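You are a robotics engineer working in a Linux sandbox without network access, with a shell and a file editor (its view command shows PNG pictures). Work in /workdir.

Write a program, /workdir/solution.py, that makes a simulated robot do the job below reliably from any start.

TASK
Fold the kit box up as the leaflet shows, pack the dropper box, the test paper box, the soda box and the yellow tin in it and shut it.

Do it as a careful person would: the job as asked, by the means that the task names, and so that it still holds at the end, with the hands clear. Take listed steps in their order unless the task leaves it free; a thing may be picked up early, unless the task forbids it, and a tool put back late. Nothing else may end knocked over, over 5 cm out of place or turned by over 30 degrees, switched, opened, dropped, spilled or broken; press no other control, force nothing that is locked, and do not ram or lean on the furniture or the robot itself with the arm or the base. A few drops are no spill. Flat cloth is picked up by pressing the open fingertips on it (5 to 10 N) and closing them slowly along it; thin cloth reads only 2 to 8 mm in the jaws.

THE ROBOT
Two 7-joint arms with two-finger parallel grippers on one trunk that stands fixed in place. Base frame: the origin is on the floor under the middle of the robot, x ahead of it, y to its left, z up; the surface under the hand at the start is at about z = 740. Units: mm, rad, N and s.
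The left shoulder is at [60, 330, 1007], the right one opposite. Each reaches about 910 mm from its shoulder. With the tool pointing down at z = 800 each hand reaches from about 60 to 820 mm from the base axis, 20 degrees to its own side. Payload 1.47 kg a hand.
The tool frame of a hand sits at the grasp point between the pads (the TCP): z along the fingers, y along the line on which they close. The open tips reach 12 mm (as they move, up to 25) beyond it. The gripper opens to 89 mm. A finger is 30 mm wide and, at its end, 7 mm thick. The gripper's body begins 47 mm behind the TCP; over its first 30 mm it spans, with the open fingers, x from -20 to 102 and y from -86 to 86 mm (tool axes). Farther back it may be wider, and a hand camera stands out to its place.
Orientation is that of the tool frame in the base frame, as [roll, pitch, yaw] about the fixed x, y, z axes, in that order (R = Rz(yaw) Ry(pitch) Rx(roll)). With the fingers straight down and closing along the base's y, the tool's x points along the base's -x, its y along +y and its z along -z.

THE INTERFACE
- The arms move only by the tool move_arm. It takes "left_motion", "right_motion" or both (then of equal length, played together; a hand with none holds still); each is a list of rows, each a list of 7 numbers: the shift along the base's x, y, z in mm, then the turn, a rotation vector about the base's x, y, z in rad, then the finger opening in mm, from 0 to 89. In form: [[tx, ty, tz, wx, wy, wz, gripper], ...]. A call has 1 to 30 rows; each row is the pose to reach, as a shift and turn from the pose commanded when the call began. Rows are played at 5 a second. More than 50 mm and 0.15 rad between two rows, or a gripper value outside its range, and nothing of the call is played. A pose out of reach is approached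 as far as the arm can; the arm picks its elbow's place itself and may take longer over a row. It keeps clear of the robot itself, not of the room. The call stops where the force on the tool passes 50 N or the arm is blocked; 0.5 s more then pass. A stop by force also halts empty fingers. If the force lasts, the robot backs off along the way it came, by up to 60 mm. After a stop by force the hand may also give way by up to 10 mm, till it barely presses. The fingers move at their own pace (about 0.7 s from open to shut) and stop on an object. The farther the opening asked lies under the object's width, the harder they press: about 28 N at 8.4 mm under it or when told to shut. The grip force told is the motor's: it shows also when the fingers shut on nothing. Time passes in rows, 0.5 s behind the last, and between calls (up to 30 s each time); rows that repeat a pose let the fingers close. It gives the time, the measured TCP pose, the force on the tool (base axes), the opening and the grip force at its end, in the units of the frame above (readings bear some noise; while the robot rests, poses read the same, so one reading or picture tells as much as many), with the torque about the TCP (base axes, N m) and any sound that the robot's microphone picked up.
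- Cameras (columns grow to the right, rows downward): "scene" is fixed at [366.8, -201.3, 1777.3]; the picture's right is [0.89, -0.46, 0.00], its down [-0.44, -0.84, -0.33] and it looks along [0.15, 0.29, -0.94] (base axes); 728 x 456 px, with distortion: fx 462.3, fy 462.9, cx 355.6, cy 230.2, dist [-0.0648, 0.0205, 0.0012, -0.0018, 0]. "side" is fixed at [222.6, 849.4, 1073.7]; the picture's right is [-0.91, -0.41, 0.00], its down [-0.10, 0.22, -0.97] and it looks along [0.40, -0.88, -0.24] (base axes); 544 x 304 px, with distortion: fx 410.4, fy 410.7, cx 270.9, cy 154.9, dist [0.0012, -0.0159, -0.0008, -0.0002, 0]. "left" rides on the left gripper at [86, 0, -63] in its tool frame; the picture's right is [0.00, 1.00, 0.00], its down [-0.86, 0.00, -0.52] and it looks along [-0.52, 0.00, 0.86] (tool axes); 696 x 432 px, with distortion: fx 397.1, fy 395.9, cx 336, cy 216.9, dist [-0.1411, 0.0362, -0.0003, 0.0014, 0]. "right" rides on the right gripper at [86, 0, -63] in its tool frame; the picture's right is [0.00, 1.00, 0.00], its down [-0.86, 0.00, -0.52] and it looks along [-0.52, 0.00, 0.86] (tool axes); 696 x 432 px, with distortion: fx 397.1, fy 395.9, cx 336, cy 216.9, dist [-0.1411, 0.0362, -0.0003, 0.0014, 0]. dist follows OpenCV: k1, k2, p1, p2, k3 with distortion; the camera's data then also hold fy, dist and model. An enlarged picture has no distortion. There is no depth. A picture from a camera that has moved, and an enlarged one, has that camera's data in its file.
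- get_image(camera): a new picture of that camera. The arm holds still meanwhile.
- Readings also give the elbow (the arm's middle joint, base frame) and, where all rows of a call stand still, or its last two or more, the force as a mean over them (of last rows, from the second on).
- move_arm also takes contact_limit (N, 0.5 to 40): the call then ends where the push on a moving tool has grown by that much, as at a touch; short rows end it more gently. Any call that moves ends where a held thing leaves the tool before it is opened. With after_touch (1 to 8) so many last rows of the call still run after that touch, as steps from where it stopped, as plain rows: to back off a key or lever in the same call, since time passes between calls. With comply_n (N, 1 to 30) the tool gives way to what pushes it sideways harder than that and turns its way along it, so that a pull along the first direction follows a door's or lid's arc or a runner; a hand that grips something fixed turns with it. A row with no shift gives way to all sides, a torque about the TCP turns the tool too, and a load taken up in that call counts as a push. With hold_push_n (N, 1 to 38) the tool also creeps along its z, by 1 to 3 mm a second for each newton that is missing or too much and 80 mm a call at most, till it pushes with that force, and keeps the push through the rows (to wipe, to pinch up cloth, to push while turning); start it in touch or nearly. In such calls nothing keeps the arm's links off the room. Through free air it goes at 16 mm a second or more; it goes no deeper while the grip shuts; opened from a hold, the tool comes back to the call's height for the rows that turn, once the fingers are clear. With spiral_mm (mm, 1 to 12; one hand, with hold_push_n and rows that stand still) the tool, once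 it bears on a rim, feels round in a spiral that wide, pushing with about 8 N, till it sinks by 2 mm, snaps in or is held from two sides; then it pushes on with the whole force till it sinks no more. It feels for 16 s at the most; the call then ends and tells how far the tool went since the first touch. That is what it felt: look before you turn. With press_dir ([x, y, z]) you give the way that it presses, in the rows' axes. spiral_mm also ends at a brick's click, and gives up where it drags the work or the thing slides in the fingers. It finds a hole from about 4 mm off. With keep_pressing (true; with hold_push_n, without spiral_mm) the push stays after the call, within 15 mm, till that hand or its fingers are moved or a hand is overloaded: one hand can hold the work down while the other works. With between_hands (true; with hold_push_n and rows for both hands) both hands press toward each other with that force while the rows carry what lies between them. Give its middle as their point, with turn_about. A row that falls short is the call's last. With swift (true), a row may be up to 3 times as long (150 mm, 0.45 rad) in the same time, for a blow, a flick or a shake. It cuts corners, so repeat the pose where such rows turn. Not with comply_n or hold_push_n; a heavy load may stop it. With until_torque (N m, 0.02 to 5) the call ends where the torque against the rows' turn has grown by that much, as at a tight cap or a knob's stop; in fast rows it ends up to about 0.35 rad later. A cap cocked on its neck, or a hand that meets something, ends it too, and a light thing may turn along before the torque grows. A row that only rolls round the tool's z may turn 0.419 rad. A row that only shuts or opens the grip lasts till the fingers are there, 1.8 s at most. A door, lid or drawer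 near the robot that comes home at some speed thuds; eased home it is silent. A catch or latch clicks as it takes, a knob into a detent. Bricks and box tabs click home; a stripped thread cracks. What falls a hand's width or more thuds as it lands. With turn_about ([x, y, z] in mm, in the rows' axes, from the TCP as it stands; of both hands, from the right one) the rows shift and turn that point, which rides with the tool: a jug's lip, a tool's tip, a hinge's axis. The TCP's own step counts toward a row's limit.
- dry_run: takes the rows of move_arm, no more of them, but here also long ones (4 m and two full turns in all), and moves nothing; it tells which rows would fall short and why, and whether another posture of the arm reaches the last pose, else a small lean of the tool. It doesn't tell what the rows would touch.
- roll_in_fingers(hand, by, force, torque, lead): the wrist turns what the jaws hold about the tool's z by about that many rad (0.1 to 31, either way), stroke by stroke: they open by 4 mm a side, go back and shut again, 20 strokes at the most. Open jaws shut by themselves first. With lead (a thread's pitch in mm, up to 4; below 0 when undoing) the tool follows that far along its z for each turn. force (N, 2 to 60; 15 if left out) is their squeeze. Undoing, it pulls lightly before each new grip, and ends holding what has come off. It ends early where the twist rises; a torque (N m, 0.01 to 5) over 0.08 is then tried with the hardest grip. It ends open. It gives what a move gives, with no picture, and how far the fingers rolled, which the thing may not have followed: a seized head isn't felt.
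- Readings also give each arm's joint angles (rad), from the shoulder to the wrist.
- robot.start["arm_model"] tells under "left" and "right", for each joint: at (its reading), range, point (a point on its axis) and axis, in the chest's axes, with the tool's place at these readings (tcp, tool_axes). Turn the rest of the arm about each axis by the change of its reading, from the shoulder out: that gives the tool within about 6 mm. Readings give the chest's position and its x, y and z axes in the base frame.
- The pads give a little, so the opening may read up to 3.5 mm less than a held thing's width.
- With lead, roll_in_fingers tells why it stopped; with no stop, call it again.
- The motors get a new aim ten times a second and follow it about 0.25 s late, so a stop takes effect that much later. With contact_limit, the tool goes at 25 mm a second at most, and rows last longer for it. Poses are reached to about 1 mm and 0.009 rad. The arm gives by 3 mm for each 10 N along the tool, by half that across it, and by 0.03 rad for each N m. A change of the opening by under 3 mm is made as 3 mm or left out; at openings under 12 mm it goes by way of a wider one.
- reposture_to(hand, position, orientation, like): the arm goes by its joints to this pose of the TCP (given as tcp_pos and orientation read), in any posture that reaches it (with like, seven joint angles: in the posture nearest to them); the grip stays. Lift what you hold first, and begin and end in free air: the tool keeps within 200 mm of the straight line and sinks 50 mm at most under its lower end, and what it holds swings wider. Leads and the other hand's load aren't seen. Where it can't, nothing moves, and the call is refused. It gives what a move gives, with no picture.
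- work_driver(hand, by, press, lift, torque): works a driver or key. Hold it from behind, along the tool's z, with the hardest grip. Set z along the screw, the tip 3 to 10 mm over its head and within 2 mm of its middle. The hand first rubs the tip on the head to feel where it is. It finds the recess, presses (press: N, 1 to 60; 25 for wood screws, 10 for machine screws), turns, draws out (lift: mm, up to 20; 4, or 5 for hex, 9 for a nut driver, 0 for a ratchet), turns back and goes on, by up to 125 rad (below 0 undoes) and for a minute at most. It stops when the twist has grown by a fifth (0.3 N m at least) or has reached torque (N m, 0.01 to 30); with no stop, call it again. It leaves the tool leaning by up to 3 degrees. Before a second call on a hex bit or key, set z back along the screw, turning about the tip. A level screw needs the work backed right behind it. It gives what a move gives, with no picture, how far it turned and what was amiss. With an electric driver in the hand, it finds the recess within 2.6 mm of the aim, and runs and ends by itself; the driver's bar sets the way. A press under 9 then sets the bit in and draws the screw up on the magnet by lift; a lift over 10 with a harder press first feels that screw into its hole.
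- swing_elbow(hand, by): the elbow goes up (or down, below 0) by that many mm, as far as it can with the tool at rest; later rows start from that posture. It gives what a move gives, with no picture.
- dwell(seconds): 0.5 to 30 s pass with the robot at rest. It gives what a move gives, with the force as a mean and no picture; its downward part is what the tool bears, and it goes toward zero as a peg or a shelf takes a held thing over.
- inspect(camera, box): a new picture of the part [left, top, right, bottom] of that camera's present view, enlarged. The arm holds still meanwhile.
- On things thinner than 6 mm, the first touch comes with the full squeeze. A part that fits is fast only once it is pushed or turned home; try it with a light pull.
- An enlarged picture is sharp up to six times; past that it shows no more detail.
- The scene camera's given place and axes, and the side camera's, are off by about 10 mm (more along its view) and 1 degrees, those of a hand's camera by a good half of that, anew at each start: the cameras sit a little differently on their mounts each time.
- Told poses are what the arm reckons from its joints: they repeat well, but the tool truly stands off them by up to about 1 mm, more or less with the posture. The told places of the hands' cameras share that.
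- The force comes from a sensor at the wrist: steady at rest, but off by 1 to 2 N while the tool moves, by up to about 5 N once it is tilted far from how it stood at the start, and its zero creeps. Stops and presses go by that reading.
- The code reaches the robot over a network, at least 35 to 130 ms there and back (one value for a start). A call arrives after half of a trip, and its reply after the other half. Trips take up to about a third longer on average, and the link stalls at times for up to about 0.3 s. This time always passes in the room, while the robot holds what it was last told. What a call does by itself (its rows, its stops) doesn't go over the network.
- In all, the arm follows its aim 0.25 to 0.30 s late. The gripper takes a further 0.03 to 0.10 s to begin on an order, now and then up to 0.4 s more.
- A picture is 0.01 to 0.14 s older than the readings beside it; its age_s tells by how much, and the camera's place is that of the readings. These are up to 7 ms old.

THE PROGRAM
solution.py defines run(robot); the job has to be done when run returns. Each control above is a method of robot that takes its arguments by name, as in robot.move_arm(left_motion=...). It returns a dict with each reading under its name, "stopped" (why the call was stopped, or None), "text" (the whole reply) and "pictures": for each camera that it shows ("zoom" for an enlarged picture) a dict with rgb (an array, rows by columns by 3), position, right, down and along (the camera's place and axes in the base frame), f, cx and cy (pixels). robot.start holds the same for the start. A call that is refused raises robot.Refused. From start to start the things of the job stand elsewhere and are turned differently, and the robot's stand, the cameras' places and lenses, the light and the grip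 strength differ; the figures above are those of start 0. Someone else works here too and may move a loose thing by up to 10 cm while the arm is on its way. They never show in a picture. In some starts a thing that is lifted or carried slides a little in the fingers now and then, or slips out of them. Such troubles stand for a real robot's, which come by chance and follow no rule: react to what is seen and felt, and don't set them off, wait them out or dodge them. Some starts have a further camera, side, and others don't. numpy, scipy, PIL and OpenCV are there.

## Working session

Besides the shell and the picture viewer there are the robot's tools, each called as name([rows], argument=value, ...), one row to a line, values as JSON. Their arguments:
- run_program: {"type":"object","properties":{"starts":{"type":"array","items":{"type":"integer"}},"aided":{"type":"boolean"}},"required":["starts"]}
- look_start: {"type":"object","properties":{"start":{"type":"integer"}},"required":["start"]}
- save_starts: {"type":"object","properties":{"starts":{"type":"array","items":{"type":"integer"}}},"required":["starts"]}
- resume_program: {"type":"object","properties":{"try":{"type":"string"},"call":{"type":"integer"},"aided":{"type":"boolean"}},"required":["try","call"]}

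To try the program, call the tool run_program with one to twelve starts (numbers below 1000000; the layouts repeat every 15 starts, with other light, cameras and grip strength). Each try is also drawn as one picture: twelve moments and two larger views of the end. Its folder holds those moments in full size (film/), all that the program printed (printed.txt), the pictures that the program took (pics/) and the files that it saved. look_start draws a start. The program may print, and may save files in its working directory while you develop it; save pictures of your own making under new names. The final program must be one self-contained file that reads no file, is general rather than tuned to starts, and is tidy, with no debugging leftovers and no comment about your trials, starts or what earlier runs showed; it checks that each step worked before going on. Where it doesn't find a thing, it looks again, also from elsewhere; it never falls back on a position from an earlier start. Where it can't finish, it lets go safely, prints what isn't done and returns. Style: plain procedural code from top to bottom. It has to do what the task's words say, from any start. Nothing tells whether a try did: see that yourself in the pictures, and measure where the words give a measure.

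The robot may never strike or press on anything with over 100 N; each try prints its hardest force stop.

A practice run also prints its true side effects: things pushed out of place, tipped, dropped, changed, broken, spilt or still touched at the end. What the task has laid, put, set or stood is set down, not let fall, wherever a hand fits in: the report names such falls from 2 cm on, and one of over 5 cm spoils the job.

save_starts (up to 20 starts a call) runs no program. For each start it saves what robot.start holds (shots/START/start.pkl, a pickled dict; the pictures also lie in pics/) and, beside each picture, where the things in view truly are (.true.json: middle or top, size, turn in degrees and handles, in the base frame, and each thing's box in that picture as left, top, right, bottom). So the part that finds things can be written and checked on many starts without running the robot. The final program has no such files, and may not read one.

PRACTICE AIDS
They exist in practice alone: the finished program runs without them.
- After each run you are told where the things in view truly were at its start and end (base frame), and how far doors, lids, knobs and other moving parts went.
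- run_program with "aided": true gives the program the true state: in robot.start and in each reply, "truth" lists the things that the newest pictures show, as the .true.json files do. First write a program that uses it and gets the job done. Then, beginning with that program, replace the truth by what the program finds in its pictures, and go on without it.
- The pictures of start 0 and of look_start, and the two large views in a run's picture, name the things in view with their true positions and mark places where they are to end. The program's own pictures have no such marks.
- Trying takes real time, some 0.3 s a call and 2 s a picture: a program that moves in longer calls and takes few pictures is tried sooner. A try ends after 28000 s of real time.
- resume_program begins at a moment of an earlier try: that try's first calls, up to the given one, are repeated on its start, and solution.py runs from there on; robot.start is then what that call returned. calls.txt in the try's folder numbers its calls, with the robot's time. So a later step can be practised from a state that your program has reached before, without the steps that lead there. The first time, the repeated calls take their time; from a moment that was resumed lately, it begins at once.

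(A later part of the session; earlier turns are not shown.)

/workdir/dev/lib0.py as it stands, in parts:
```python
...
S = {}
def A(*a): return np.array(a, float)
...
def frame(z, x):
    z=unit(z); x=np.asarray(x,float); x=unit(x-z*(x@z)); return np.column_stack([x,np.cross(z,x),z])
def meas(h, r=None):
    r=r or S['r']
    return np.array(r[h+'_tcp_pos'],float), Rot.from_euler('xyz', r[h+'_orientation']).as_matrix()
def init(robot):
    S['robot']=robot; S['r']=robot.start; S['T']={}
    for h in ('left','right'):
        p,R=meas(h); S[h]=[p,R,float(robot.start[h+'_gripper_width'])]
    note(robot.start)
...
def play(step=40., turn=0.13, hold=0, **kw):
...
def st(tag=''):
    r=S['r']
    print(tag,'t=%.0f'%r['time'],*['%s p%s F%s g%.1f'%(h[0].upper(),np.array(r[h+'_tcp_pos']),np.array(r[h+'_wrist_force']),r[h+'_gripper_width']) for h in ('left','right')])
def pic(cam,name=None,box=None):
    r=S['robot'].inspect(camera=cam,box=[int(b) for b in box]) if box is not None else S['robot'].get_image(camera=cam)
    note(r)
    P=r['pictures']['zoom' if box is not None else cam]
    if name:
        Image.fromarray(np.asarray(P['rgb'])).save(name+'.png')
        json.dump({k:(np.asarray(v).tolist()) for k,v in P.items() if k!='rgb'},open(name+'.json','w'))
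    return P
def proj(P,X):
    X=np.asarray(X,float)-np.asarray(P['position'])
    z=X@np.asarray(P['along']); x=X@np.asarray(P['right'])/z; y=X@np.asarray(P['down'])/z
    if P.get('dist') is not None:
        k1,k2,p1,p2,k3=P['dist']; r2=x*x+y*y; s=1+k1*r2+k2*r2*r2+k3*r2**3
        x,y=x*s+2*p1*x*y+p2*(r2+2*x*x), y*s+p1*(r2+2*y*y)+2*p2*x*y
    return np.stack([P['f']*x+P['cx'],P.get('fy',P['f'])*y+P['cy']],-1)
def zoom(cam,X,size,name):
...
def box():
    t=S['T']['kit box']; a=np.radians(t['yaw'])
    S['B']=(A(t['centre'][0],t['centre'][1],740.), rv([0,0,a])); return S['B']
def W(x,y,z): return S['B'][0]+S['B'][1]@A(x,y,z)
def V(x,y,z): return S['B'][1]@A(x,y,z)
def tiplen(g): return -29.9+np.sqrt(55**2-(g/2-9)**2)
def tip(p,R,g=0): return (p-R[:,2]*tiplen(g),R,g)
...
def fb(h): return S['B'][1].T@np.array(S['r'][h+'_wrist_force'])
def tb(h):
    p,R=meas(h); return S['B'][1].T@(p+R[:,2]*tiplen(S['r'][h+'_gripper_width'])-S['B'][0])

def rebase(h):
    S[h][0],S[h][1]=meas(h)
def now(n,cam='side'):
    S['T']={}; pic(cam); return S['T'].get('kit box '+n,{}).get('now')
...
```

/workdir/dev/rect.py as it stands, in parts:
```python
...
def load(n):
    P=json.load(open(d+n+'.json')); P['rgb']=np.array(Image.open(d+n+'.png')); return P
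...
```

```bash
cd /workdir; d=$(ls -d runs/* | tail -1); cat $d/printed.txt | cut -c1-500 | head -14
```

```text
   SHORT left 54.8 
   SHORT right 47.8 
side by side [523.8  54.3 898.1] [523.4 -47.4 898.8] | None
   stopped: stopped in row 12 (right hand): the arm was blocked (hand on the other arm); the commanded pose is now the measured one
lean [535.2  18.8 892.5] [534.6 -22.4 890.2] | stopped in row 12 (right hand): the arm was blocked (hand on the other arm); the commanded pose is now the measured one
   stopped: stopped in row 9 (right hand): the force on the tool passed its limit at 55 N (the readings are from after the stop) (hand on the other arm); the commanded pose is now the measured one
cams out [534.6  95.4 891.8] [534.4 -96.4 893. ] | stopped in row 9 (right hand): the force on the tool passed its limit at 55 N (the readings are from after the stop) (hand on the other arm); the commanded pose is now the measured one
   SHORT left 19.8 stops so far: 2, the hardest at 55 N
   SHORT right 25.2 stops so far: 2, the hardest at 55 N
cams 225 [525.6  18.  898.8] [533.2 -19.7 904.2] | None
   SHORT left 17.8 stops so far: 2, the hardest at 55 N
   SHORT right 23.2 stops so far: 2, the hardest at 55 N
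{'stopped': None, 'text': 'every row is in reach', 'every row is in reach': '', 'pictures': {}}
left hand would fall short: row 1 (row 1: the arm is stretched; short by 256.0 mm and 0.0 rad; no clear posture reaches the last pose from here)
```

```bash
cd /workdir; cat > dev/gm.py <<'E'
import sys; sys.path.insert(0,'/workdir/dev')
from lib0 import *
d='/workdir/runs/003_start4/'
def bp(n,pts,z=1200):
    P=json.load(open(d+n+'.json'))
    out=[]
    for u,v in pts:
        r=np.array(P['along'])+np.array(P['right'])*(u-P['cx'])/P['f']+np.array(P['down'])*(v-P['cy'])/P['f']
        out.append(np.array(P['position'])+r*(z-P['position'][2])/r[2])
    return np.array(out)
q=bp('g_side',[(213,147),(305,137),(297,203),(460,135),(445,240),(500,142),(485,250),(328,277),(356,298),(334,331),(306,308),(400,235),(360,93),(414,100),(412,132),(357,125),(648,180),(625,360),(575,390),(520,345)])
print(np.c_[-(q[:,0]-q[0,0]),q[:,1]-q[0,1]+12])
q=bp('g_0',[(901-728,618-453),(1035-728,548-453),(1005-728,738-453),(1040-728,740-453),(1070-728,548-453),(1060-728,750-453),(1220-728,767-453),(1255-728,612-453),(1285-728,760-453)])
print(np.c_[-(q[:,0]-q[0,0]),q[:,1]-q[0,1]+24.4])
E
python3 dev/gm.py
cat > dev/kin.py <<'E'
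import numpy as np
from scipy.spatial.transform import Rotation as Rot
def rv(v): return Rot.from_rotvec(v).as_matrix()
def Rz(a): c,s=np.cos(a),np.sin(a); return np.array([[c,-s,0],[s,c,0],[0,0,1.]])
def Rx(a): c,s=np.cos(a),np.sin(a); return np.array([[1.,0,0],[0,c,-s],[0,s,c]])
LINK=[((0,0,0),0),((0,0,0),-np.pi/2),((0,-293,0),np.pi/2),((52.5,0,0),np.pi/2),((77.5,-342.5,0),np.pi/2),((0,0,0),np.pi/2),((76,97,0),-np.pi/2)]
LO=np.array([-3.054,-2.024,-3.054,-0.052,-3.054,-1.658,-3.054]); HI=np.array([3.054,2.059,3.054,3.159,3.054,3.106,3.054])
M=np.diag([1.,-1,1])
def fk(h,q):
    p=np.array([60.,-330,1007]); R=np.eye(3); P=[];Z=[];Rs=[]
    for (t,a),qi in zip(LINK,q):
        p=p+R@np.array(t,float); R=R@Rx(a)@Rz(qi); P.append(p); Z.append(R[:,2]); Rs.append(R)
    tcp=p+R[:,2]*150; R=R@Rz(OFF)
    P=np.array(P);Z=np.array(Z)
    if h=='left': return M@tcp,M@R@M,P@M,-Z@M
    return tcp,R,P,Z
OFF=0.
if __name__=='__main__':
    import pickle
    for s in (0,1,6):
        d=pickle.load(open(f'/workdir/shots/{s}/start.pkl','rb'))
        for h in ('left','right'):
            p,R,P,Z=fk(h,d[h+'_joint angles']); Rt=Rot.from_euler('xyz',d[h+'_orientation']).as_matrix()
            print(h,p.round(1),d[h+'_tcp_pos'],Rot.from_matrix(R.T@Rt).as_rotvec().round(3),d[h+'_joint angles'])
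E
python3 dev/kin.py
```

```text
[[  -0.    12. ]
 [ -16.8  -49.5]
 [  28.3  -51. ]
 [ -35.  -154.8]
 [  36.7 -153.7]
 [ -34.6 -182.6]
 [  39.  -181.2]
 [  73.2  -79.2]
 [  83.8  -99.7]
 [ 107.1  -88.3]
 [  95.4  -67.6]
 [  38.3 -123.2]
 [ -52.9  -82.5]
 [ -54.  -120.2]
 [ -31.8 -121.8]
 [ -30.6  -83.7]
 [ -24.9 -285.6]
 [  94.8 -281.4]
 [ 118.9 -250.6]
 [  96.4 -211.6]]
[[  -0.    24.4]
 [ -44.9  -35.8]
 [  49.3  -35.8]
 [  47.5  -52.8]
 [ -47.6  -53.1]
 [  50.7  -63.2]
 [  46.4 -141.3]
 [ -30.7 -148.6]
 [  38.1 -172.1]]
left [ 493.8  553.1 1508.9] [448.5, 289.9, 1008.7] [-0.446  1.01   0.57 ] [1.299, -0.592, -0.972, 2.192, -0.492, 1.34, -2.606]
right [ 502.  -119.2 1456.8] [444.8, -127.5, 1034.6] [ 0.425  0.76  -0.044] [0.82, -0.157, -0.312, 2.007, -0.051, 1.285, -2.616]
left [ 333.2  351.7 1611.8] [387.5, 252.4, 1074.9] [-0.425  1.144  0.168] [0.607, -0.508, -0.284, 2.187, -0.138, 1.445, -2.77]
right [ 405.5  -94.7 1504.5] [380.5, -92.2, 1066.1] [ 0.578  0.733 -0.038] [0.806, -0.274, -0.145, 2.037, -0.04, 1.375, -2.466]
left [ 231.6  680.8 1649. ] [295.1, 654.0, 974.7] [1.082 0.857 0.136] [-0.513, -0.255, -0.398, 2.264, -0.11, 1.117, 2.288]
right [ 498.8 -144.5 1543.7] [442.7, -134.4, 991.8] [ 0.538  0.975 -0.073] [0.918, -0.162, -0.419, 2.129, -0.072, 1.162, -2.609]
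```

```bash
cd /workdir; cat > dev/kin.py <<'E'
import numpy as np, pickle
from scipy.spatial.transform import Rotation as Rot
from scipy.spatial import cKDTree
def rv(v):
    a=np.linalg.norm(v)
    if a<1e-12: return np.eye(3)
    x,y,z=np.asarray(v)/a; K=np.array([[0,-z,y],[z,0,-x],[-y,x,0]]); return np.eye(3)+np.sin(a)*K+(1-np.cos(a))*K@K
AM=pickle.load(open('/workdir/shots/0/start.pkl','rb'))['arm_model']
AM={h:{k:np.array(v,float) for k,v in m.items()} for h,m in AM.items()}
CH=np.array([0,0,1007.])
def fk(h,q):
    m=AM[h]; R=np.eye(3); t=np.zeros(3); P=[];Z=[]
    for a,p,d in zip(m['axis'],m['point'],np.asarray(q)-m['at']):
        a=a/np.linalg.norm(a)
        P.append(R@p+t+CH); Z.append(R@a); r=rv(a*d); t=t+R@(p-r@p); R=R@r
    return R@m['tcp']+t+CH,R@m['tool_axes'].T,np.array(P),np.array(Z)
def ik(h,q,p,R,it=30):
    q=np.array(q,float); lo,hi=AM[h]['range'].T
    for _ in range(it):
        pp,RR,P,Z=fk(h,q)
        e=np.r_[(p-pp)/300,Rot.from_matrix(R@RR.T).as_rotvec()]
        n=np.linalg.norm(e)
        if n<2e-3: break
        if n>0.3: e*=0.3/n
        J=np.vstack([np.cross(Z,pp-P).T/300,Z.T])
        free=np.ones(7)
        for k in range(3):
            Jf=J*free; dq=Jf.T@np.linalg.solve(Jf@Jf.T+0.002*np.eye(6),e)
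            bad=((q+dq>hi)|(q+dq<lo))&(free>0)
            if not bad.any(): break
            free[bad]=0
        q=np.clip(q+dq,lo,hi)
    pp,RR,P,Z=fk(h,q)
    return q,np.linalg.norm(p-pp),np.linalg.norm(Rot.from_matrix(R@RR.T).as_rotvec())
if __name__=='__main__':
    for s in (0,1,6,12):
        d=pickle.load(open(f'/workdir/shots/{s}/start.pkl','rb'))
        for h in ('left','right'):
            p,R,P,Z=fk(h,d[h+'_joint angles']); Rt=Rot.from_euler('xyz',d[h+'_orientation']).as_matrix()
            print(h,p.round(1),d[h+'_tcp_pos'],Rot.from_matrix(R.T@Rt).as_rotvec().round(3),d[h+'_joint angles'])
E
python3 dev/kin.py
cat > dev/e2.py <<'E'
def run(robot):
    init(robot); box()
    RR=frame(V(-0.15,0,-1),V(0,-1,0)); g=0
    RR=frame(V(0,0,-1),V(0,-1,0)); g=0
    RL=frame(V(0.25,0.45,-1),V(-1,0,0)*-1)
    RL=frame(V(0.45,0.3,-1),V(0,1,0))
    play(left=[tip(W(10,-20,60),RL)],right=[tip(W(143,25,60),RR)])
    play(left=[tip(W(10,-20,14),RL)])
    play(left=[tip(W(10,-20,0),RL)],contact_limit=3,step=2)
    play(left=[(None,None,None)],hold=6,hold_push_n=35,keep_pressing=True,press_dir=[0,0,-1]); st()
    pic('side'); box()
    o=A(0,0,tiplen(g))+RR.T@V(-7,0,0)
    def at(x,z,R=RR): return (W(x,25,z)-R@o,R,g)
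    def pb():
        p,R=meas('right'); return S['B'][1].T@(p+R@o-S['B'][0])
    play(right=[at(134,30),at(134,5)],hold=3)
    play(right=[at(134,-3)],contact_limit=2,step=1); z0=pb()[2]; print(z0)
    play(right=[at(134,z0-0.7),at(115,z0-0.7)],hold=2,step=3); print(pb(),fb('right'))
    for a in (5,10,15,20,25,30,37,45):
        b=np.radians(a); r=35+a/15
        play(right=[at(81+r*np.cos(b),z0+(r+4)*np.sin(b))],hold=1,step=3); print(a,pb(),fb('right'),now('right side'),S['T']['kit box']['centre'])
    zoom('side',W(100,0,20),200,'a')
    play(right=[at(145,35)],step=10); print('rel',now('right side')); robot.dwell(seconds=10); print(now('right side'))
E
cat dev/lib0.py dev/e2.py > solution.py
```

```text
left [ 448.5  288.8 1008.7] [448.5, 289.9, 1008.7] [-0.001  0.001 -0.002] [1.299, -0.592, -0.972, 2.192, -0.492, 1.34, -2.606]
right [ 444.9 -127.9 1034.9] [444.8, -127.5, 1034.6] [-0.     0.    -0.001] [0.82, -0.157, -0.312, 2.007, -0.051, 1.285, -2.616]
left [ 387.6  252.4 1074.6] [387.5, 252.4, 1074.9] [-0.001 -0.    -0.001] [0.607, -0.508, -0.284, 2.187, -0.138, 1.445, -2.77]
right [ 381.   -92.1 1066.1] [380.5, -92.2, 1066.1] [ 0.001  0.001 -0.001] [0.806, -0.274, -0.145, 2.037, -0.04, 1.375, -2.466]
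left [294.9 653.9 974.6] [295.1, 654.0, 974.7] [ 0.     0.001 -0.001] [-0.513, -0.255, -0.398, 2.264, -0.11, 1.117, 2.288]
right [ 442.5 -134.1  991.8] [442.7, -134.4, 991.8] [ 0. -0.  0.] [0.918, -0.162, -0.419, 2.129, -0.072, 1.162, -2.609]
left [ 413.4  207.3 1082.7] [413.1, 207.7, 1082.5] [ 0.001  0.002 -0.001] [0.932, -0.408, -0.476, 2.059, -0.185, 1.45, -2.63]
right [ 450.1 -667.6 1049.6] [450.5, -667.5, 1049.8] [ 0.001 -0.001 -0.001] [-0.223, 0.145, -0.534, 1.651, 0.075, 1.367, 2.375]
```

run_program(starts=[4], aided=true)

```text
start 4: the program ran to its end; ended at 40 s after 30 calls; force stops 0; side effects: kit box is still touched; picture: runs/013_start4/film.png
truly, at the start (base frame, mm): kit box middle [606.0, 70.0, 741.0], turned 174.0 degrees; dropper box middle [648.0, -390.0, 750.0], turned 141.0 degrees; kit box inside top [606.0, 68.0, 743.0], turned 174.0 degrees; test paper box middle [811.0, 211.0, 749.0], turned -107.0 degrees; soda box middle [786.0, -47.0, 750.0], turned 138.0 degrees; yellow tin middle [492.0, 278.0, 749.0], turned -19.0 degrees; kit box right lid wing middle [486.0, -138.0, 741.0], turned to 0.0 degrees (shut 90.0, open 0.0); kit box right back ear middle [489.0, -28.0, 741.0], turned to 0.0 degrees (shut 90.0, open 0.0); kit box lid middle [582.0, -145.0, 741.0], turned to 0.0 degrees (shut 90.0, open 0.0); kit box lid flap middle [571.0, -246.0, 741.0], turned to 0.0 degrees (shut 90.0, open 0.0); kit box right front ear middle [513.0, 193.0, 741.0], turned to -0.0 degrees (shut 90.0, open 0.0); kit box back wall middle [593.0, -40.0, 741.0], turned to -0.0 degrees (shut 90.0, open 0.0); kit box right side middle [501.0, 81.0, 741.0], turned to 0.0 degrees (shut 90.0, open 0.0); kit box left lid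 wing middle [676.0, -159.0, 741.0], turned to 0.0 degrees (shut 90.0, open 0.0); kit box wall top middle [621.0, 207.0, 741.0], turned to -0.0 degrees (shut 90.0, open 0.0); kit box front wall middle [618.0, 180.0, 741.0], turned to -0.0 degrees (shut 90.0, open 0.0)
truly, at the end (base frame, mm): kit box middle [613.0, 68.0, 741.0], turned 174.0 degrees; dropper box middle [648.0, -390.0, 750.0], turned 141.0 degrees; kit box inside top [613.0, 66.0, 743.0], turned 174.0 degrees; test paper box middle [811.0, 211.0, 749.0], turned -107.0 degrees; soda box middle [786.0, -47.0, 750.0], turned 138.0 degrees; yellow tin middle [492.0, 278.0, 749.0], turned -19.0 degrees; kit box right side middle [508.0, 79.0, 741.0], turned to 0.0 degrees (shut 90.0, open 0.0); kit box front wall middle [625.0, 178.0, 741.0], turned to 0.0 degrees (shut 90.0, open 0.0); kit box left side middle [719.0, 57.0, 742.0], turned to 0.1 degrees (shut 90.0, open 0.0); kit box wall top middle [628.0, 206.0, 742.0], turned to -0.0 degrees (shut 90.0, open 0.0); kit box right back ear middle [497.0, -30.0, 742.0], turned to 0.1 degrees (shut 90.0, open 0.0); kit box right front ear middle [520.0, 191.0, 742.0], turned to 0.0 degrees (shut 90.0, open 0.0); kit box left front ear middle [730.0, 169.0, 742.0], turned to 0.0 degrees (shut 90.0, open 0.0); kit box back wall middle [602.0, -42.0, 741.0], turned to 0.0 degrees (shut 90.0, open 0.0); kit box inner wall middle [631.0, 232.0, 742.0], turned to -0.0 degrees (shut 90.0, open 0.0); kit box left back ear middle [707.0, -53.0, 742.0], turned to 0.3 degrees (shut 90.0, open 0.0)
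truly, parts that move: kit box right lid wing turns from 90 (shut) to 0 (open) degrees: 0 at the start, 0 to 0 on the way, 0 at the end; kit box right back ear turns from 90 (shut) to 0 (open) degrees: 0 at the start, 0 to 0.1 on the way, 0.1 at the end; kit box lid turns from 90 (shut) to 0 (open) degrees: 0 at the start, 0 to 0 on the way, 0 at the end; kit box lid flap turns from 90 (shut) to 0 (open) degrees: 0 at the start, 0 to 0 on the way, 0 at the end; kit box right front ear turns from 90 (shut) to 0 (open) degrees: -0 at the start, -0 to -0 on the way, 0 at the end; kit box back wall turns from 90 (shut) to 0 (open) degrees: -0 at the start, -0 to 0.1 on the way, 0 at the end; kit box right side turns from 90 (shut) to 0 (open) degrees: 0 at the start, 0 to 11.8 on the way, 0 at the end; kit box left lid wing turns from 90 (shut) to 0 (open) degrees: 0 at the start, 0 to 0 on the way, 0 at the end
 t=9 L p[610.7  95.3 767.3] F[-12.1   5.5  35.9] g0.0 R p[460.4  59.7 824.5] F[ 0.2 -0.1 -0.3] g0.0
-0.06975754202551342
[123.1  23.6  -0.2] [13.6  4.6  7.6]
5 [123.1  23.7   0.1] [9.  0.9 0. ] 0.4 [613.0, 68.0, 741.0]
10 [122.8  23.9   3.4] [ 8.7  1.  -1.1] 4.4 [613.0, 68.0, 741.0]
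15 [122.4  23.9   6.5] [ 8.5  0.4 -1.6] 8.3 [613.0, 68.0, 741.0]
20 [121.8  24.2   9.3] [ 7.6  1.2 -2.4] 11.8 [613.0, 68.0, 741.0]
25 [114.   24.9  17.3] [-0.   0.3 -0.1] 0.0 [613.0, 68.0, 741.0]
30 [113.2  24.7  20.5] [0.3 0.2 0. ] 0.0 [613.0, 68.0, 741.0]
37 [111.4  24.1  25.6] [-0.3  0.3  0. ] 0.0 [613.0, 68.0, 741.0]
45 [107.5  24.3  29.8] [-0.   0.1  0.1] 0.0 [613.0, 68.0, 741.0]
rel 0.0
0.0
```

```bash
cd /workdir; python3 - <<'E'
s=open('dev/e2.py').read()
i=s.index("    play(right=[at(134,z0-0.7),at(115")
s=s[:i]+'''    play(right=[at(134,z0-0.7),at(124,z0-0.7)],hold=1,step=3); print(pb(),fb('right'))
    def P(a,n=17): return dict(hold_push_n=n,keep_pressing=True,press_dir=list(V(-np.cos(np.radians(a)),0,-np.sin(np.radians(a)))))
    play(right=[at(124,z0-0.7)],hold=4,**P(0)); print(pb(),fb('right'),fb('left'))
    for a in (5,10,15,20,25,30,37,45):
        b=np.radians(a); r=43
        play(right=[at(81+r*np.cos(b),z0+(r+4)*np.sin(b))],hold=1,step=3,**P(a)); print(a,pb(),fb('right'),now('right side'),S['T']['kit box']['centre'])
    zoom('side',W(100,0,20),200,'a')
    play(right=[(S['right'][0]+V(40,0,0),None,None)],step=10); print('rel',now('right side')); rebase('right'); robot.dwell(seconds=10); print(now('right side'))
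    box()
    play(right=[at(140,30),at(140,3)])
    for x,z in ((120,3),(110,10),(95,25),(84,33),(140,33),(84,33),(70,33),(60,33),(110,33),(60,33),(50,28),(45,20),(40,14),(45,30),(60,70),(100,70)):
        play(right=[at(x,z)],hold=2,step=6); print(x,z,pb(),fb('right'),now('right side'))
        if x==70: 
            play(left=[(S['left'][0]+V(0,0,20),None,None)]); rebase('left')
            play(left=[tip(W(-40,-40,14),RL)]);play(left=[tip(W(-40,-40,0),RL)],contact_limit=3,step=2)
            play(left=[(None,None,None)],hold=6,hold_push_n=35,keep_pressing=True,press_dir=[0,0,-1])
    for k in range(2):
        robot.dwell(seconds=20); print(now('right side'))
'''
s=s.replace("if x==70: ","if False: ").replace("W(10,-20,","W(-5,-35,").replace("W(x,25,z)","W(x,35,z)")
open('dev/e2.py','w').write(s)
E
cat dev/lib0.py dev/e2.py > solution.py
```

```text
(no output)
```

run_program(starts=[4], aided=true)

```text
start 4: the program ran to its end; ended at 120 s after 68 calls; force stops 0; side effects: kit box is still touched; picture: runs/014_start4/film.png
truly, at the start (base frame, mm): kit box middle [606.0, 70.0, 741.0], turned 174.0 degrees; dropper box middle [648.0, -390.0, 750.0], turned 141.0 degrees; kit box inside top [606.0, 68.0, 743.0], turned 174.0 degrees; test paper box middle [811.0, 211.0, 749.0], turned -107.0 degrees; soda box middle [786.0, -47.0, 750.0], turned 138.0 degrees; yellow tin middle [492.0, 278.0, 749.0], turned -19.0 degrees; kit box right lid wing middle [486.0, -138.0, 741.0], turned to 0.0 degrees (shut 90.0, open 0.0); kit box right back ear middle [489.0, -28.0, 741.0], turned to 0.0 degrees (shut 90.0, open 0.0); kit box lid middle [582.0, -145.0, 741.0], turned to 0.0 degrees (shut 90.0, open 0.0); kit box lid flap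 middle [571.0, -246.0, 741.0], turned to 0.0 degrees (shut 90.0, open 0.0); kit box right front ear middle [513.0, 193.0, 741.0], turned to -0.0 degrees (shut 90.0, open 0.0); kit box back wall middle [593.0, -40.0, 741.0], turned to -0.0 degrees (shut 90.0, open 0.0); kit box right side middle [501.0, 81.0, 741.0], turned to 0.0 degrees (shut 90.0, open 0.0); kit box left lid wing middle [676.0, -159.0, 741.0], turned to 0.0 degrees (shut 90.0, open 0.0); kit box wall top middle [621.0, 207.0, 741.0], turned to -0.0 degrees (shut 90.0, open 0.0); kit box front wall middle [618.0, 180.0, 741.0], turned to -0.0 degrees (shut 90.0, open 0.0)
truly, at the end (base frame, mm): kit box middle [629.0, 72.0, 741.0], turned -178.0 degrees; dropper box middle [648.0, -390.0, 750.0], turned 141.0 degrees; kit box inside top [629.0, 70.0, 743.0], turned -178.0 degrees; test paper box middle [811.0, 211.0, 749.0], turned -107.0 degrees; soda box middle [795.0, -46.0, 750.0], turned 130.0 degrees; yellow tin middle [492.0, 278.0, 749.0], turned -19.0 degrees; kit box front wall middle [626.0, 182.0, 742.0], turned to 0.3 degrees (shut 90.0, open 0.0); kit box right side middle [528.0, 68.0, 756.0], turned to 37.8 degrees (shut 90.0, open 0.0); kit box wall top middle [625.0, 210.0, 742.0], turned to -0.0 degrees (shut 90.0, open 0.0); kit box left side middle [735.0, 75.0, 742.0], turned to 0.2 degrees (shut 90.0, open 0.0); kit box right back ear middle [532.0, -42.0, 756.0], turned to 0.0 degrees (shut 90.0, open 0.0); kit box left front ear middle [731.0, 187.0, 742.0], turned to 0.1 degrees (shut 90.0, open 0.0); kit box inner wall middle [624.0, 237.0, 742.0], turned to -0.0 degrees (shut 90.0, open 0.0); kit box right front ear middle [525.0, 181.0, 756.0], turned to 0.0 degrees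 (shut 90.0, open 0.0); kit box back wall middle [633.0, -39.0, 741.0], turned to 0.0 degrees (shut 90.0, open 0.0); kit box left back ear middle [738.0, -35.0, 742.0], turned to 0.3 degrees (shut 90.0, open 0.0)
truly, parts that move: kit box right lid wing turns from 90 (shut) to 0 (open) degrees: 0 at the start, 0 to 0 on the way, 0 at the end; kit box right back ear turns from 90 (shut) to 0 (open) degrees: 0 at the start, 0 to 0 on the way, 0 at the end; kit box lid turns from 90 (shut) to 0 (open) degrees: 0 at the start, 0 to 0 on the way, 0 at the end; kit box lid flap turns from 90 (shut) to 0 (open) degrees: 0 at the start, 0 to 0 on the way, 0 at the end; kit box right front ear turns from 90 (shut) to 0 (open) degrees: -0 at the start, -0 to -0 on the way, 0 at the end; kit box back wall turns from 90 (shut) to 0 (open) degrees: -0 at the start, -0 to 0.1 on the way, 0 at the end; kit box right side turns from 90 (shut) to 0 (open) degrees: 0 at the start, 0 to 80.4 on the way, 37.8 at the end; kit box left lid wing turns from 90 (shut) to 0 (open) degrees: 0 at the start, 0 to 0 on the way, 0 at the end
 t=9 L p[627.4 108.4 767.2] F[-11.    4.3  34.8] g0.0 R p[460.5  60.1 824.7] F[ 0.1 -0.2  0.2] g0.0
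0.43043741577491795
[127.5  34.5  -0. ] [6.3 2.6 4.5]
[122.1  34.6   0. ] [14.1  4.7  7.5] [ 2.3 -2.5 34.1]
5 [119.8  35.6  -0. ] [12.5  3.4  1. ] 0.1 [616.0, 69.0, 741.0]
10 [115.6  36.4   2.4] [14.1  4.6 -0.1] 3.0 [619.0, 69.0, 741.0]
15 [113.4  37.2   4.9] [15.9  6.7 -0.1] 5.8 [620.0, 69.0, 741.0]
   SHORT right 14.4 
20 [111.3  37.5   7. ] [17.6  7.5  0.6] 8.8 [621.0, 69.0, 741.0]
   SHORT right 14.6 
25 [109.9  37.6  10.5] [17.6  7.4 -0.2] 12.9 [622.0, 69.0, 741.0]
   SHORT right 15.4 
30 [107.8  37.8  13.5] [19.6  8.8  1.1] 17.3 [623.0, 70.0, 741.0]
   SHORT right 14.9 
37 [103.8  38.   20.5] [21.5 10.1  5.3] 25.9 [624.0, 70.0, 741.0]
   SHORT right 15.1 
45 [97.5 37.3 30.4] [17.6  9.3  9.4] 40.4 [624.0, 70.0, 741.0]
   SHORT right 22.9 
rel 15.9
15.9
120 3 [134.2  34.3  -0. ] [24.1  8.5  8.5] 12.2
   SHORT right 15.1 
110 10 [125.2  37.    5.4] [26.1 11.5  7. ] 18.7
95 25 [97.4 33.4 24.1] [5.5 0.8 2.2] 66.1
84 33 [86.2 33.5 30.3] [ 3.2 -0.3 -1.3] 80.4
140 33 [139.8  33.8  33. ] [-0.2 -0.4  0.2] 39.8
84 33 [83.8 34.4 32.8] [-0.1 -0.1  0.1] 38.8
70 33 [70.1 33.9 32.5] [-0.1 -0.   0.1] 38.8
60 33 [60.4 33.9 32.8] [-0.2  0.1  0.2] 38.8
110 33 [109.9  33.6  32.7] [-0.3  0.1  0.3] 37.8
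60 33 [59.8 33.7 32.2] [-0.1 -0.1  0.1] 37.8
50 28 [49.9 34.2 28. ] [-0.   0.1  0. ] 37.8
45 20 [44.9 33.8 19.8] [-0.2  0.1  0.3] 37.8
40 14 [39.7 33.7 13.9] [-0.2 -0.1  0. ] 37.8
45 30 [45.  34.  29.7] [-0.2  0.1 -0.3] 37.8
60 70 [59.4 33.7 69.9] [-0.3 -0.3 -0.3] 37.8
100 70 [99.7 33.5 69.8] [ 0.  -0.3 -0.3] 37.8
37.8
37.8
```

```bash
cd /workdir; d=$(ls -d runs/* | tail -1); cat $d/printed.txt | cut -c1-200 | head -8
```

```text
 t=9 L p[627.4 108.4 767.2] F[-11.    4.3  34.8] g0.0 R p[460.5  60.1 824.7] F[ 0.1 -0.2  0.2] g0.0
0.43043741577491795
[127.5  34.5  -0. ] [6.3 2.6 4.5]
[122.1  34.6   0. ] [14.1  4.7  7.5] [ 2.3 -2.5 34.1]
5 [119.8  35.6  -0. ] [12.5  3.4  1. ] 0.1 [616.0, 69.0, 741.0]
10 [115.6  36.4   2.4] [14.1  4.6 -0.1] 3.0 [619.0, 69.0, 741.0]
15 [113.4  37.2   4.9] [15.9  6.7 -0.1] 5.8 [620.0, 69.0, 741.0]
   SHORT right 14.4 
```

```bash
cd /workdir
cat > dev/e2.py <<'E'
def run(robot):
    init(robot); box()
    RR=frame(V(0,0,-1),V(0,-1,0)); g=0
    RL=frame(V(0.45,0.3,-1),V(0,1,0))
    HP=dict(hold_push_n=35,keep_pressing=True,press_dir=[0,0,-1])
    play(left=[tip(W(-5,-35,60),RL)],right=[tip(W(143,35,60),RR)])
    play(left=[tip(W(-5,-35,12),RL)])
    play(left=[tip(W(-5,-35,0),RL)],contact_limit=3,step=2)
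    play(left=[(S['left'][0]+V(12,0,0),None,None)],step=2,hold=3,**HP); print(tb('left'),fb('left'))
    pic('side'); print(box()[0])
    o=A(0,0,tiplen(g))+RR.T@V(-7,0,0)
    def at(x,z,R=RR): return (W(x,35,z)-R@o,R,g)
    def pb():
        p,R=meas('right'); return S['B'][1].T@(p+R@o-S['B'][0])
    play(right=[at(134,30),at(134,5)],hold=3)
    play(right=[at(134,-3)],contact_limit=2,step=1); z0=pb()[2]
    play(right=[at(134,z0-0.7),at(120,z0-0.7)],hold=1,step=3); print(pb(),fb('right'))
    def P(a,n=14): return dict(hold_push_n=n,keep_pressing=True,press_dir=list(V(-np.cos(np.radians(a)),0,-np.sin(np.radians(a)))))
    play(right=[at(120,z0-0.7)],hold=3,**P(0)); print(pb(),fb('right'),fb('left'))
    for a in (12,24,36,48):
        b=np.radians(a); r=39
        play(right=[at(81+r*np.cos(b),z0+(r+8)*np.sin(b))],hold=1,step=3,**P(a-8)); print(a,pb(),fb('right'),now('right side'),S['T']['kit box']['centre'])
    play(right=[(S['right'][0]+V(50,0,0),None,None)],step=10); print('rel',now('right side')); rebase('right')
    play(left=[(S['left'][0]+V(0,0,30),None,None)]); rebase('left'); pic('side'); box()
    play(left=[tip(W(-75,-50,14),RL)]);play(left=[tip(W(-75,-50,0),RL)],contact_limit=3,step=2)
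    play(left=[(None,None,None)],hold=5,**{**HP,'hold_push_n':20})
    pic('side'); box()
    play(right=[at(140,30),at(140,5)])
    def arc(a,r=33):
        b=np.radians(a); return at(81+r*np.cos(b)+1.5*np.sin(b),1.5+r*np.sin(b)-1.5*np.cos(b))
    play(right=[at(122,5),at(110,14),arc(45),arc(60)],step=8)
    a0=60
    for a in (90,115,135,150,165,178):
        play(right=[arc(x) for x in np.arange(a0,a+1,5.)]+[arc(a)],hold=1,step=8); f=(pb(),fb('right'),now('right side'))
        if a==178: zoom('side',W(60,0,10),160,'a')
        if a==150:
            robot.dwell(seconds=10); print('held',fb('right'))
        play(right=[arc(x) for x in np.arange(a,44,-15.)]+[at(125,25)],hold=1,step=15); print(a,*f,'->',now('right side'))
        a0=45
    for k in range(2):
        robot.dwell(seconds=20); print(now('right side'))
E
cat dev/lib0.py dev/e2.py > solution.py
```

```text
(no output)
```

run_program(starts=[4], aided=true)

```text
start 4: the program ran to its end; ended at 138 s after 59 calls; force stops 0; side effects: kit box is still touched; picture: runs/015_start4/film.png
truly, at the start (base frame, mm): kit box middle [606.0, 70.0, 741.0], turned 174.0 degrees; dropper box middle [648.0, -390.0, 750.0], turned 141.0 degrees; kit box inside top [606.0, 68.0, 743.0], turned 174.0 degrees; test paper box middle [811.0, 211.0, 749.0], turned -107.0 degrees; soda box middle [786.0, -47.0, 750.0], turned 138.0 degrees; yellow tin middle [492.0, 278.0, 749.0], turned -19.0 degrees; kit box right lid wing middle [486.0, -138.0, 741.0], turned to 0.0 degrees (shut 90.0, open 0.0); kit box right back ear middle [489.0, -28.0, 741.0], turned to 0.0 degrees (shut 90.0, open 0.0); kit box lid middle [582.0, -145.0, 741.0], turned to 0.0 degrees (shut 90.0, open 0.0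); kit box lid flap middle [571.0, -246.0, 741.0], turned to 0.0 degrees (shut 90.0, open 0.0); kit box right front ear middle [513.0, 193.0, 741.0], turned to -0.0 degrees (shut 90.0, open 0.0); kit box back wall middle [593.0, -40.0, 741.0], turned to -0.0 degrees (shut 90.0, open 0.0); kit box right side middle [501.0, 81.0, 741.0], turned to 0.0 degrees (shut 90.0, open 0.0); kit box left lid wing middle [676.0, -159.0, 741.0], turned to 0.0 degrees (shut 90.0, open 0.0); kit box wall top middle [621.0, 207.0, 741.0], turned to -0.0 degrees (shut 90.0, open 0.0); kit box front wall middle [618.0, 180.0, 741.0], turned to -0.0 degrees (shut 90.0, open 0.0)
truly, at the end (base frame, mm): kit box middle [610.0, 70.0, 741.0], turned 177.0 degrees; dropper box middle [648.0, -390.0, 750.0], turned 141.0 degrees; kit box inside top [610.0, 68.0, 743.0], turned 177.0 degrees; test paper box middle [811.0, 211.0, 749.0], turned -107.0 degrees; soda box middle [786.0, -47.0, 750.0], turned 138.0 degrees; yellow tin middle [492.0, 278.0, 749.0], turned -19.0 degrees; kit box right side middle [526.0, 74.0, 766.0], turned to 84.6 degrees (shut 90.0, open 0.0); kit box left side middle [715.0, 65.0, 742.0], turned to 0.2 degrees (shut 90.0, open 0.0); kit box front wall middle [615.0, 180.0, 742.0], turned to 0.1 degrees (shut 90.0, open 0.0); kit box left front ear middle [721.0, 177.0, 742.0], turned to 0.1 degrees (shut 90.0, open 0.0); kit box right back ear middle [516.0, -35.0, 765.0], turned to -10.0 degrees (shut 90.0, open 0.0); kit box wall top middle [617.0, 208.0, 742.0], turned to -0.0 degrees (shut 90.0, open 0.0); kit box inner wall middle [618.0, 235.0, 742.0], turned to -0.0 degrees (shut 90.0, open 0.0); kit box right front ear middle [527.0, 186.0, 765.0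], turned to -10.0 degrees (shut 90.0, open 0.0); kit box back wall middle [604.0, -41.0, 742.0], turned to 0.1 degrees (shut 90.0, open 0.0); kit box left back ear middle [710.0, -45.0, 742.0], turned to 0.1 degrees (shut 90.0, open 0.0)
truly, parts that move: kit box right lid wing turns from 90 (shut) to 0 (open) degrees: 0 at the start, 0 to 0 on the way, 0 at the end; kit box right back ear turns from 90 (shut) to 0 (open) degrees: 0 at the start, -27.8 to 0 on the way, -10 at the end; kit box lid turns from 90 (shut) to 0 (open) degrees: 0 at the start, 0 to 0 on the way, 0 at the end; kit box lid flap turns from 90 (shut) to 0 (open) degrees: 0 at the start, 0 to 0 on the way, 0 at the end; kit box right front ear turns from 90 (shut) to 0 (open) degrees: -0 at the start, -27.8 to -0 on the way, -10 at the end; kit box back wall turns from 90 (shut) to 0 (open) degrees: -0 at the start, -0 to 0.1 on the way, 0.1 at the end; kit box right side turns from 90 (shut) to 0 (open) degrees: 0 at the start, 0 to 146.5 on the way, 84.6 at the end; kit box left lid wing turns from 90 (shut) to 0 (open) degrees: 0 at the start, 0 to 0 on the way, 0 at the end
[ -6.1 -34.5   5.9] [-6.2 -1.8 34.8]
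[606.  69. 740.]
[128.2  35.2  -0.2] [15.5  6.   9.1]
[128.2  35.2  -0.3] [13.2  4.7  7.6] [-6.9 -1.9 34.1]
12 [127.3  35.3   5.1] [13.5  2.2 -0.5] 6.4 [606.0, 69.0, 741.0]
24 [124.6  36.1  12.7] [14.7  3.4 -0.9] 16.0 [607.0, 69.0, 741.0]
36 [119.5  36.2  23.4] [15.1  5.4  3.2] 30.1 [607.0, 69.0, 741.0]
48 [111.7  36.2  33.6] [12.5  5.7  6.3] 45.7 [607.0, 69.0, 741.0]
rel 18.8
   SHORT left 28.7 
   SHORT left 30.5 
90 [84.9 32.9 35.1] [ 3.9 -0.1  2. ] 80.2 -> 40.1
115 [65.9 32.3 40.7] [ 1.  1. 12.] 100.6 -> 49.3
135 [58.4 33.6 28. ] [2.8 0.  3.4] 117.8 -> 60.9
held [ 1.7 -0.3  4.2]
150 [51.8 33.7 22.2] [ 1.7 -0.3  4.2] 130.9 -> 77.8
165 [49.5 34.  17.1] [ 5.3  2.1 10.3] 139.7 -> 80.5
178 [47.5 34.1 14.4] [ 8.2  5.5 18.1] 146.2 -> 84.6
84.6
84.6
```

```bash
cd /workdir
cat > dev/geo.py <<'E'
import numpy as np
HALF=np.array([(0,-186.5),(27,-186.5),(30,-189.5),(59,-189.5),(62,-186.5),(74.5,-186.5),(78,-141),(78,-135),(82.3,-135),(82.3,-90),(81,-84),(84,-84),(84,-142),(115.5,-142),(126,-123),(126,-84),(128,-84),(128,82),(126.3,82),(126.3,117),(116,136),(84.3,136),(84.3,83),(81,83),(81,133.5),(76.8,135),(77,139),(84,141),(91,145.5),(101,156),(108,168),(115.7,183),(115.7,272),(77,287.5),(77,294),(71.5,294.5),(59.5,333.5),(0,333.5)])
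OUT=np.vstack([HALF,(HALF*[-1,1])[::-1][1:-1]])
E
cat > dev/top.py <<'E'
import sys; sys.path.insert(0,'/workdir/dev')
from lib0 import *
from geo import *
import cv2,pickle,glob
k=0.45
xs=np.arange(1050,280,-1/k); ys=np.arange(560,-560,-1/k)
X,Y=np.meshgrid(xs,ys,indexing='ij')
tiles=[]
for s in range(15):
    d=pickle.load(open(f'/workdir/shots/{s}/start.pkl','rb')); P=d['pictures']['scene']
    T={}
    for f in glob.glob(f'/workdir/shots/{s}/pics/*.true.json'):
        for t in json.load(open(f))['things']: T[t['name']]=t
    uv=proj(P,np.dstack([X,Y,0*X+741])).astype(np.float32)
    im=cv2.remap(P['rgb'],uv[...,0],uv[...,1],cv2.INTER_LINEAR)
    im=np.clip(im*(150/np.percentile(im,80)),0,255).astype(np.uint8)
    px=lambda p:np.int32(np.c_[(560-p[:,1])*k,(1050-p[:,0])*k])
    b=T['kit box']; R=rv([0,0,np.radians(b['yaw'])])[:2,:2]
    cv2.polylines(im,[px(OUT@R.T+b['centre'][:2])],True,(255,0,255),1)
    for x in (400,500,600,700,800): cv2.line(im,(0,int((1050-x)*k)),(12,int((1050-x)*k)),(255,255,0),1); cv2.line(im,(246,int((1050-x)*k)),(258,int((1050-x)*k)),(255,255,0),1)
    for n in ('dropper box','test paper box','soda box','yellow tin'):
        cv2.circle(im,tuple(px(np.array([T[n]['centre']]))[0]),3,(255,0,0),-1)
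    cv2.putText(im,str(s),(5,20),0,0.7,(255,255,0),2)
    tiles.append(im)
Image.fromarray(np.vstack([np.hstack(tiles[i:i+3]) for i in range(0,15,3)])).save('/workdir/v/top.png')
E
python3 dev/top.py
```

```text
(no output)
```

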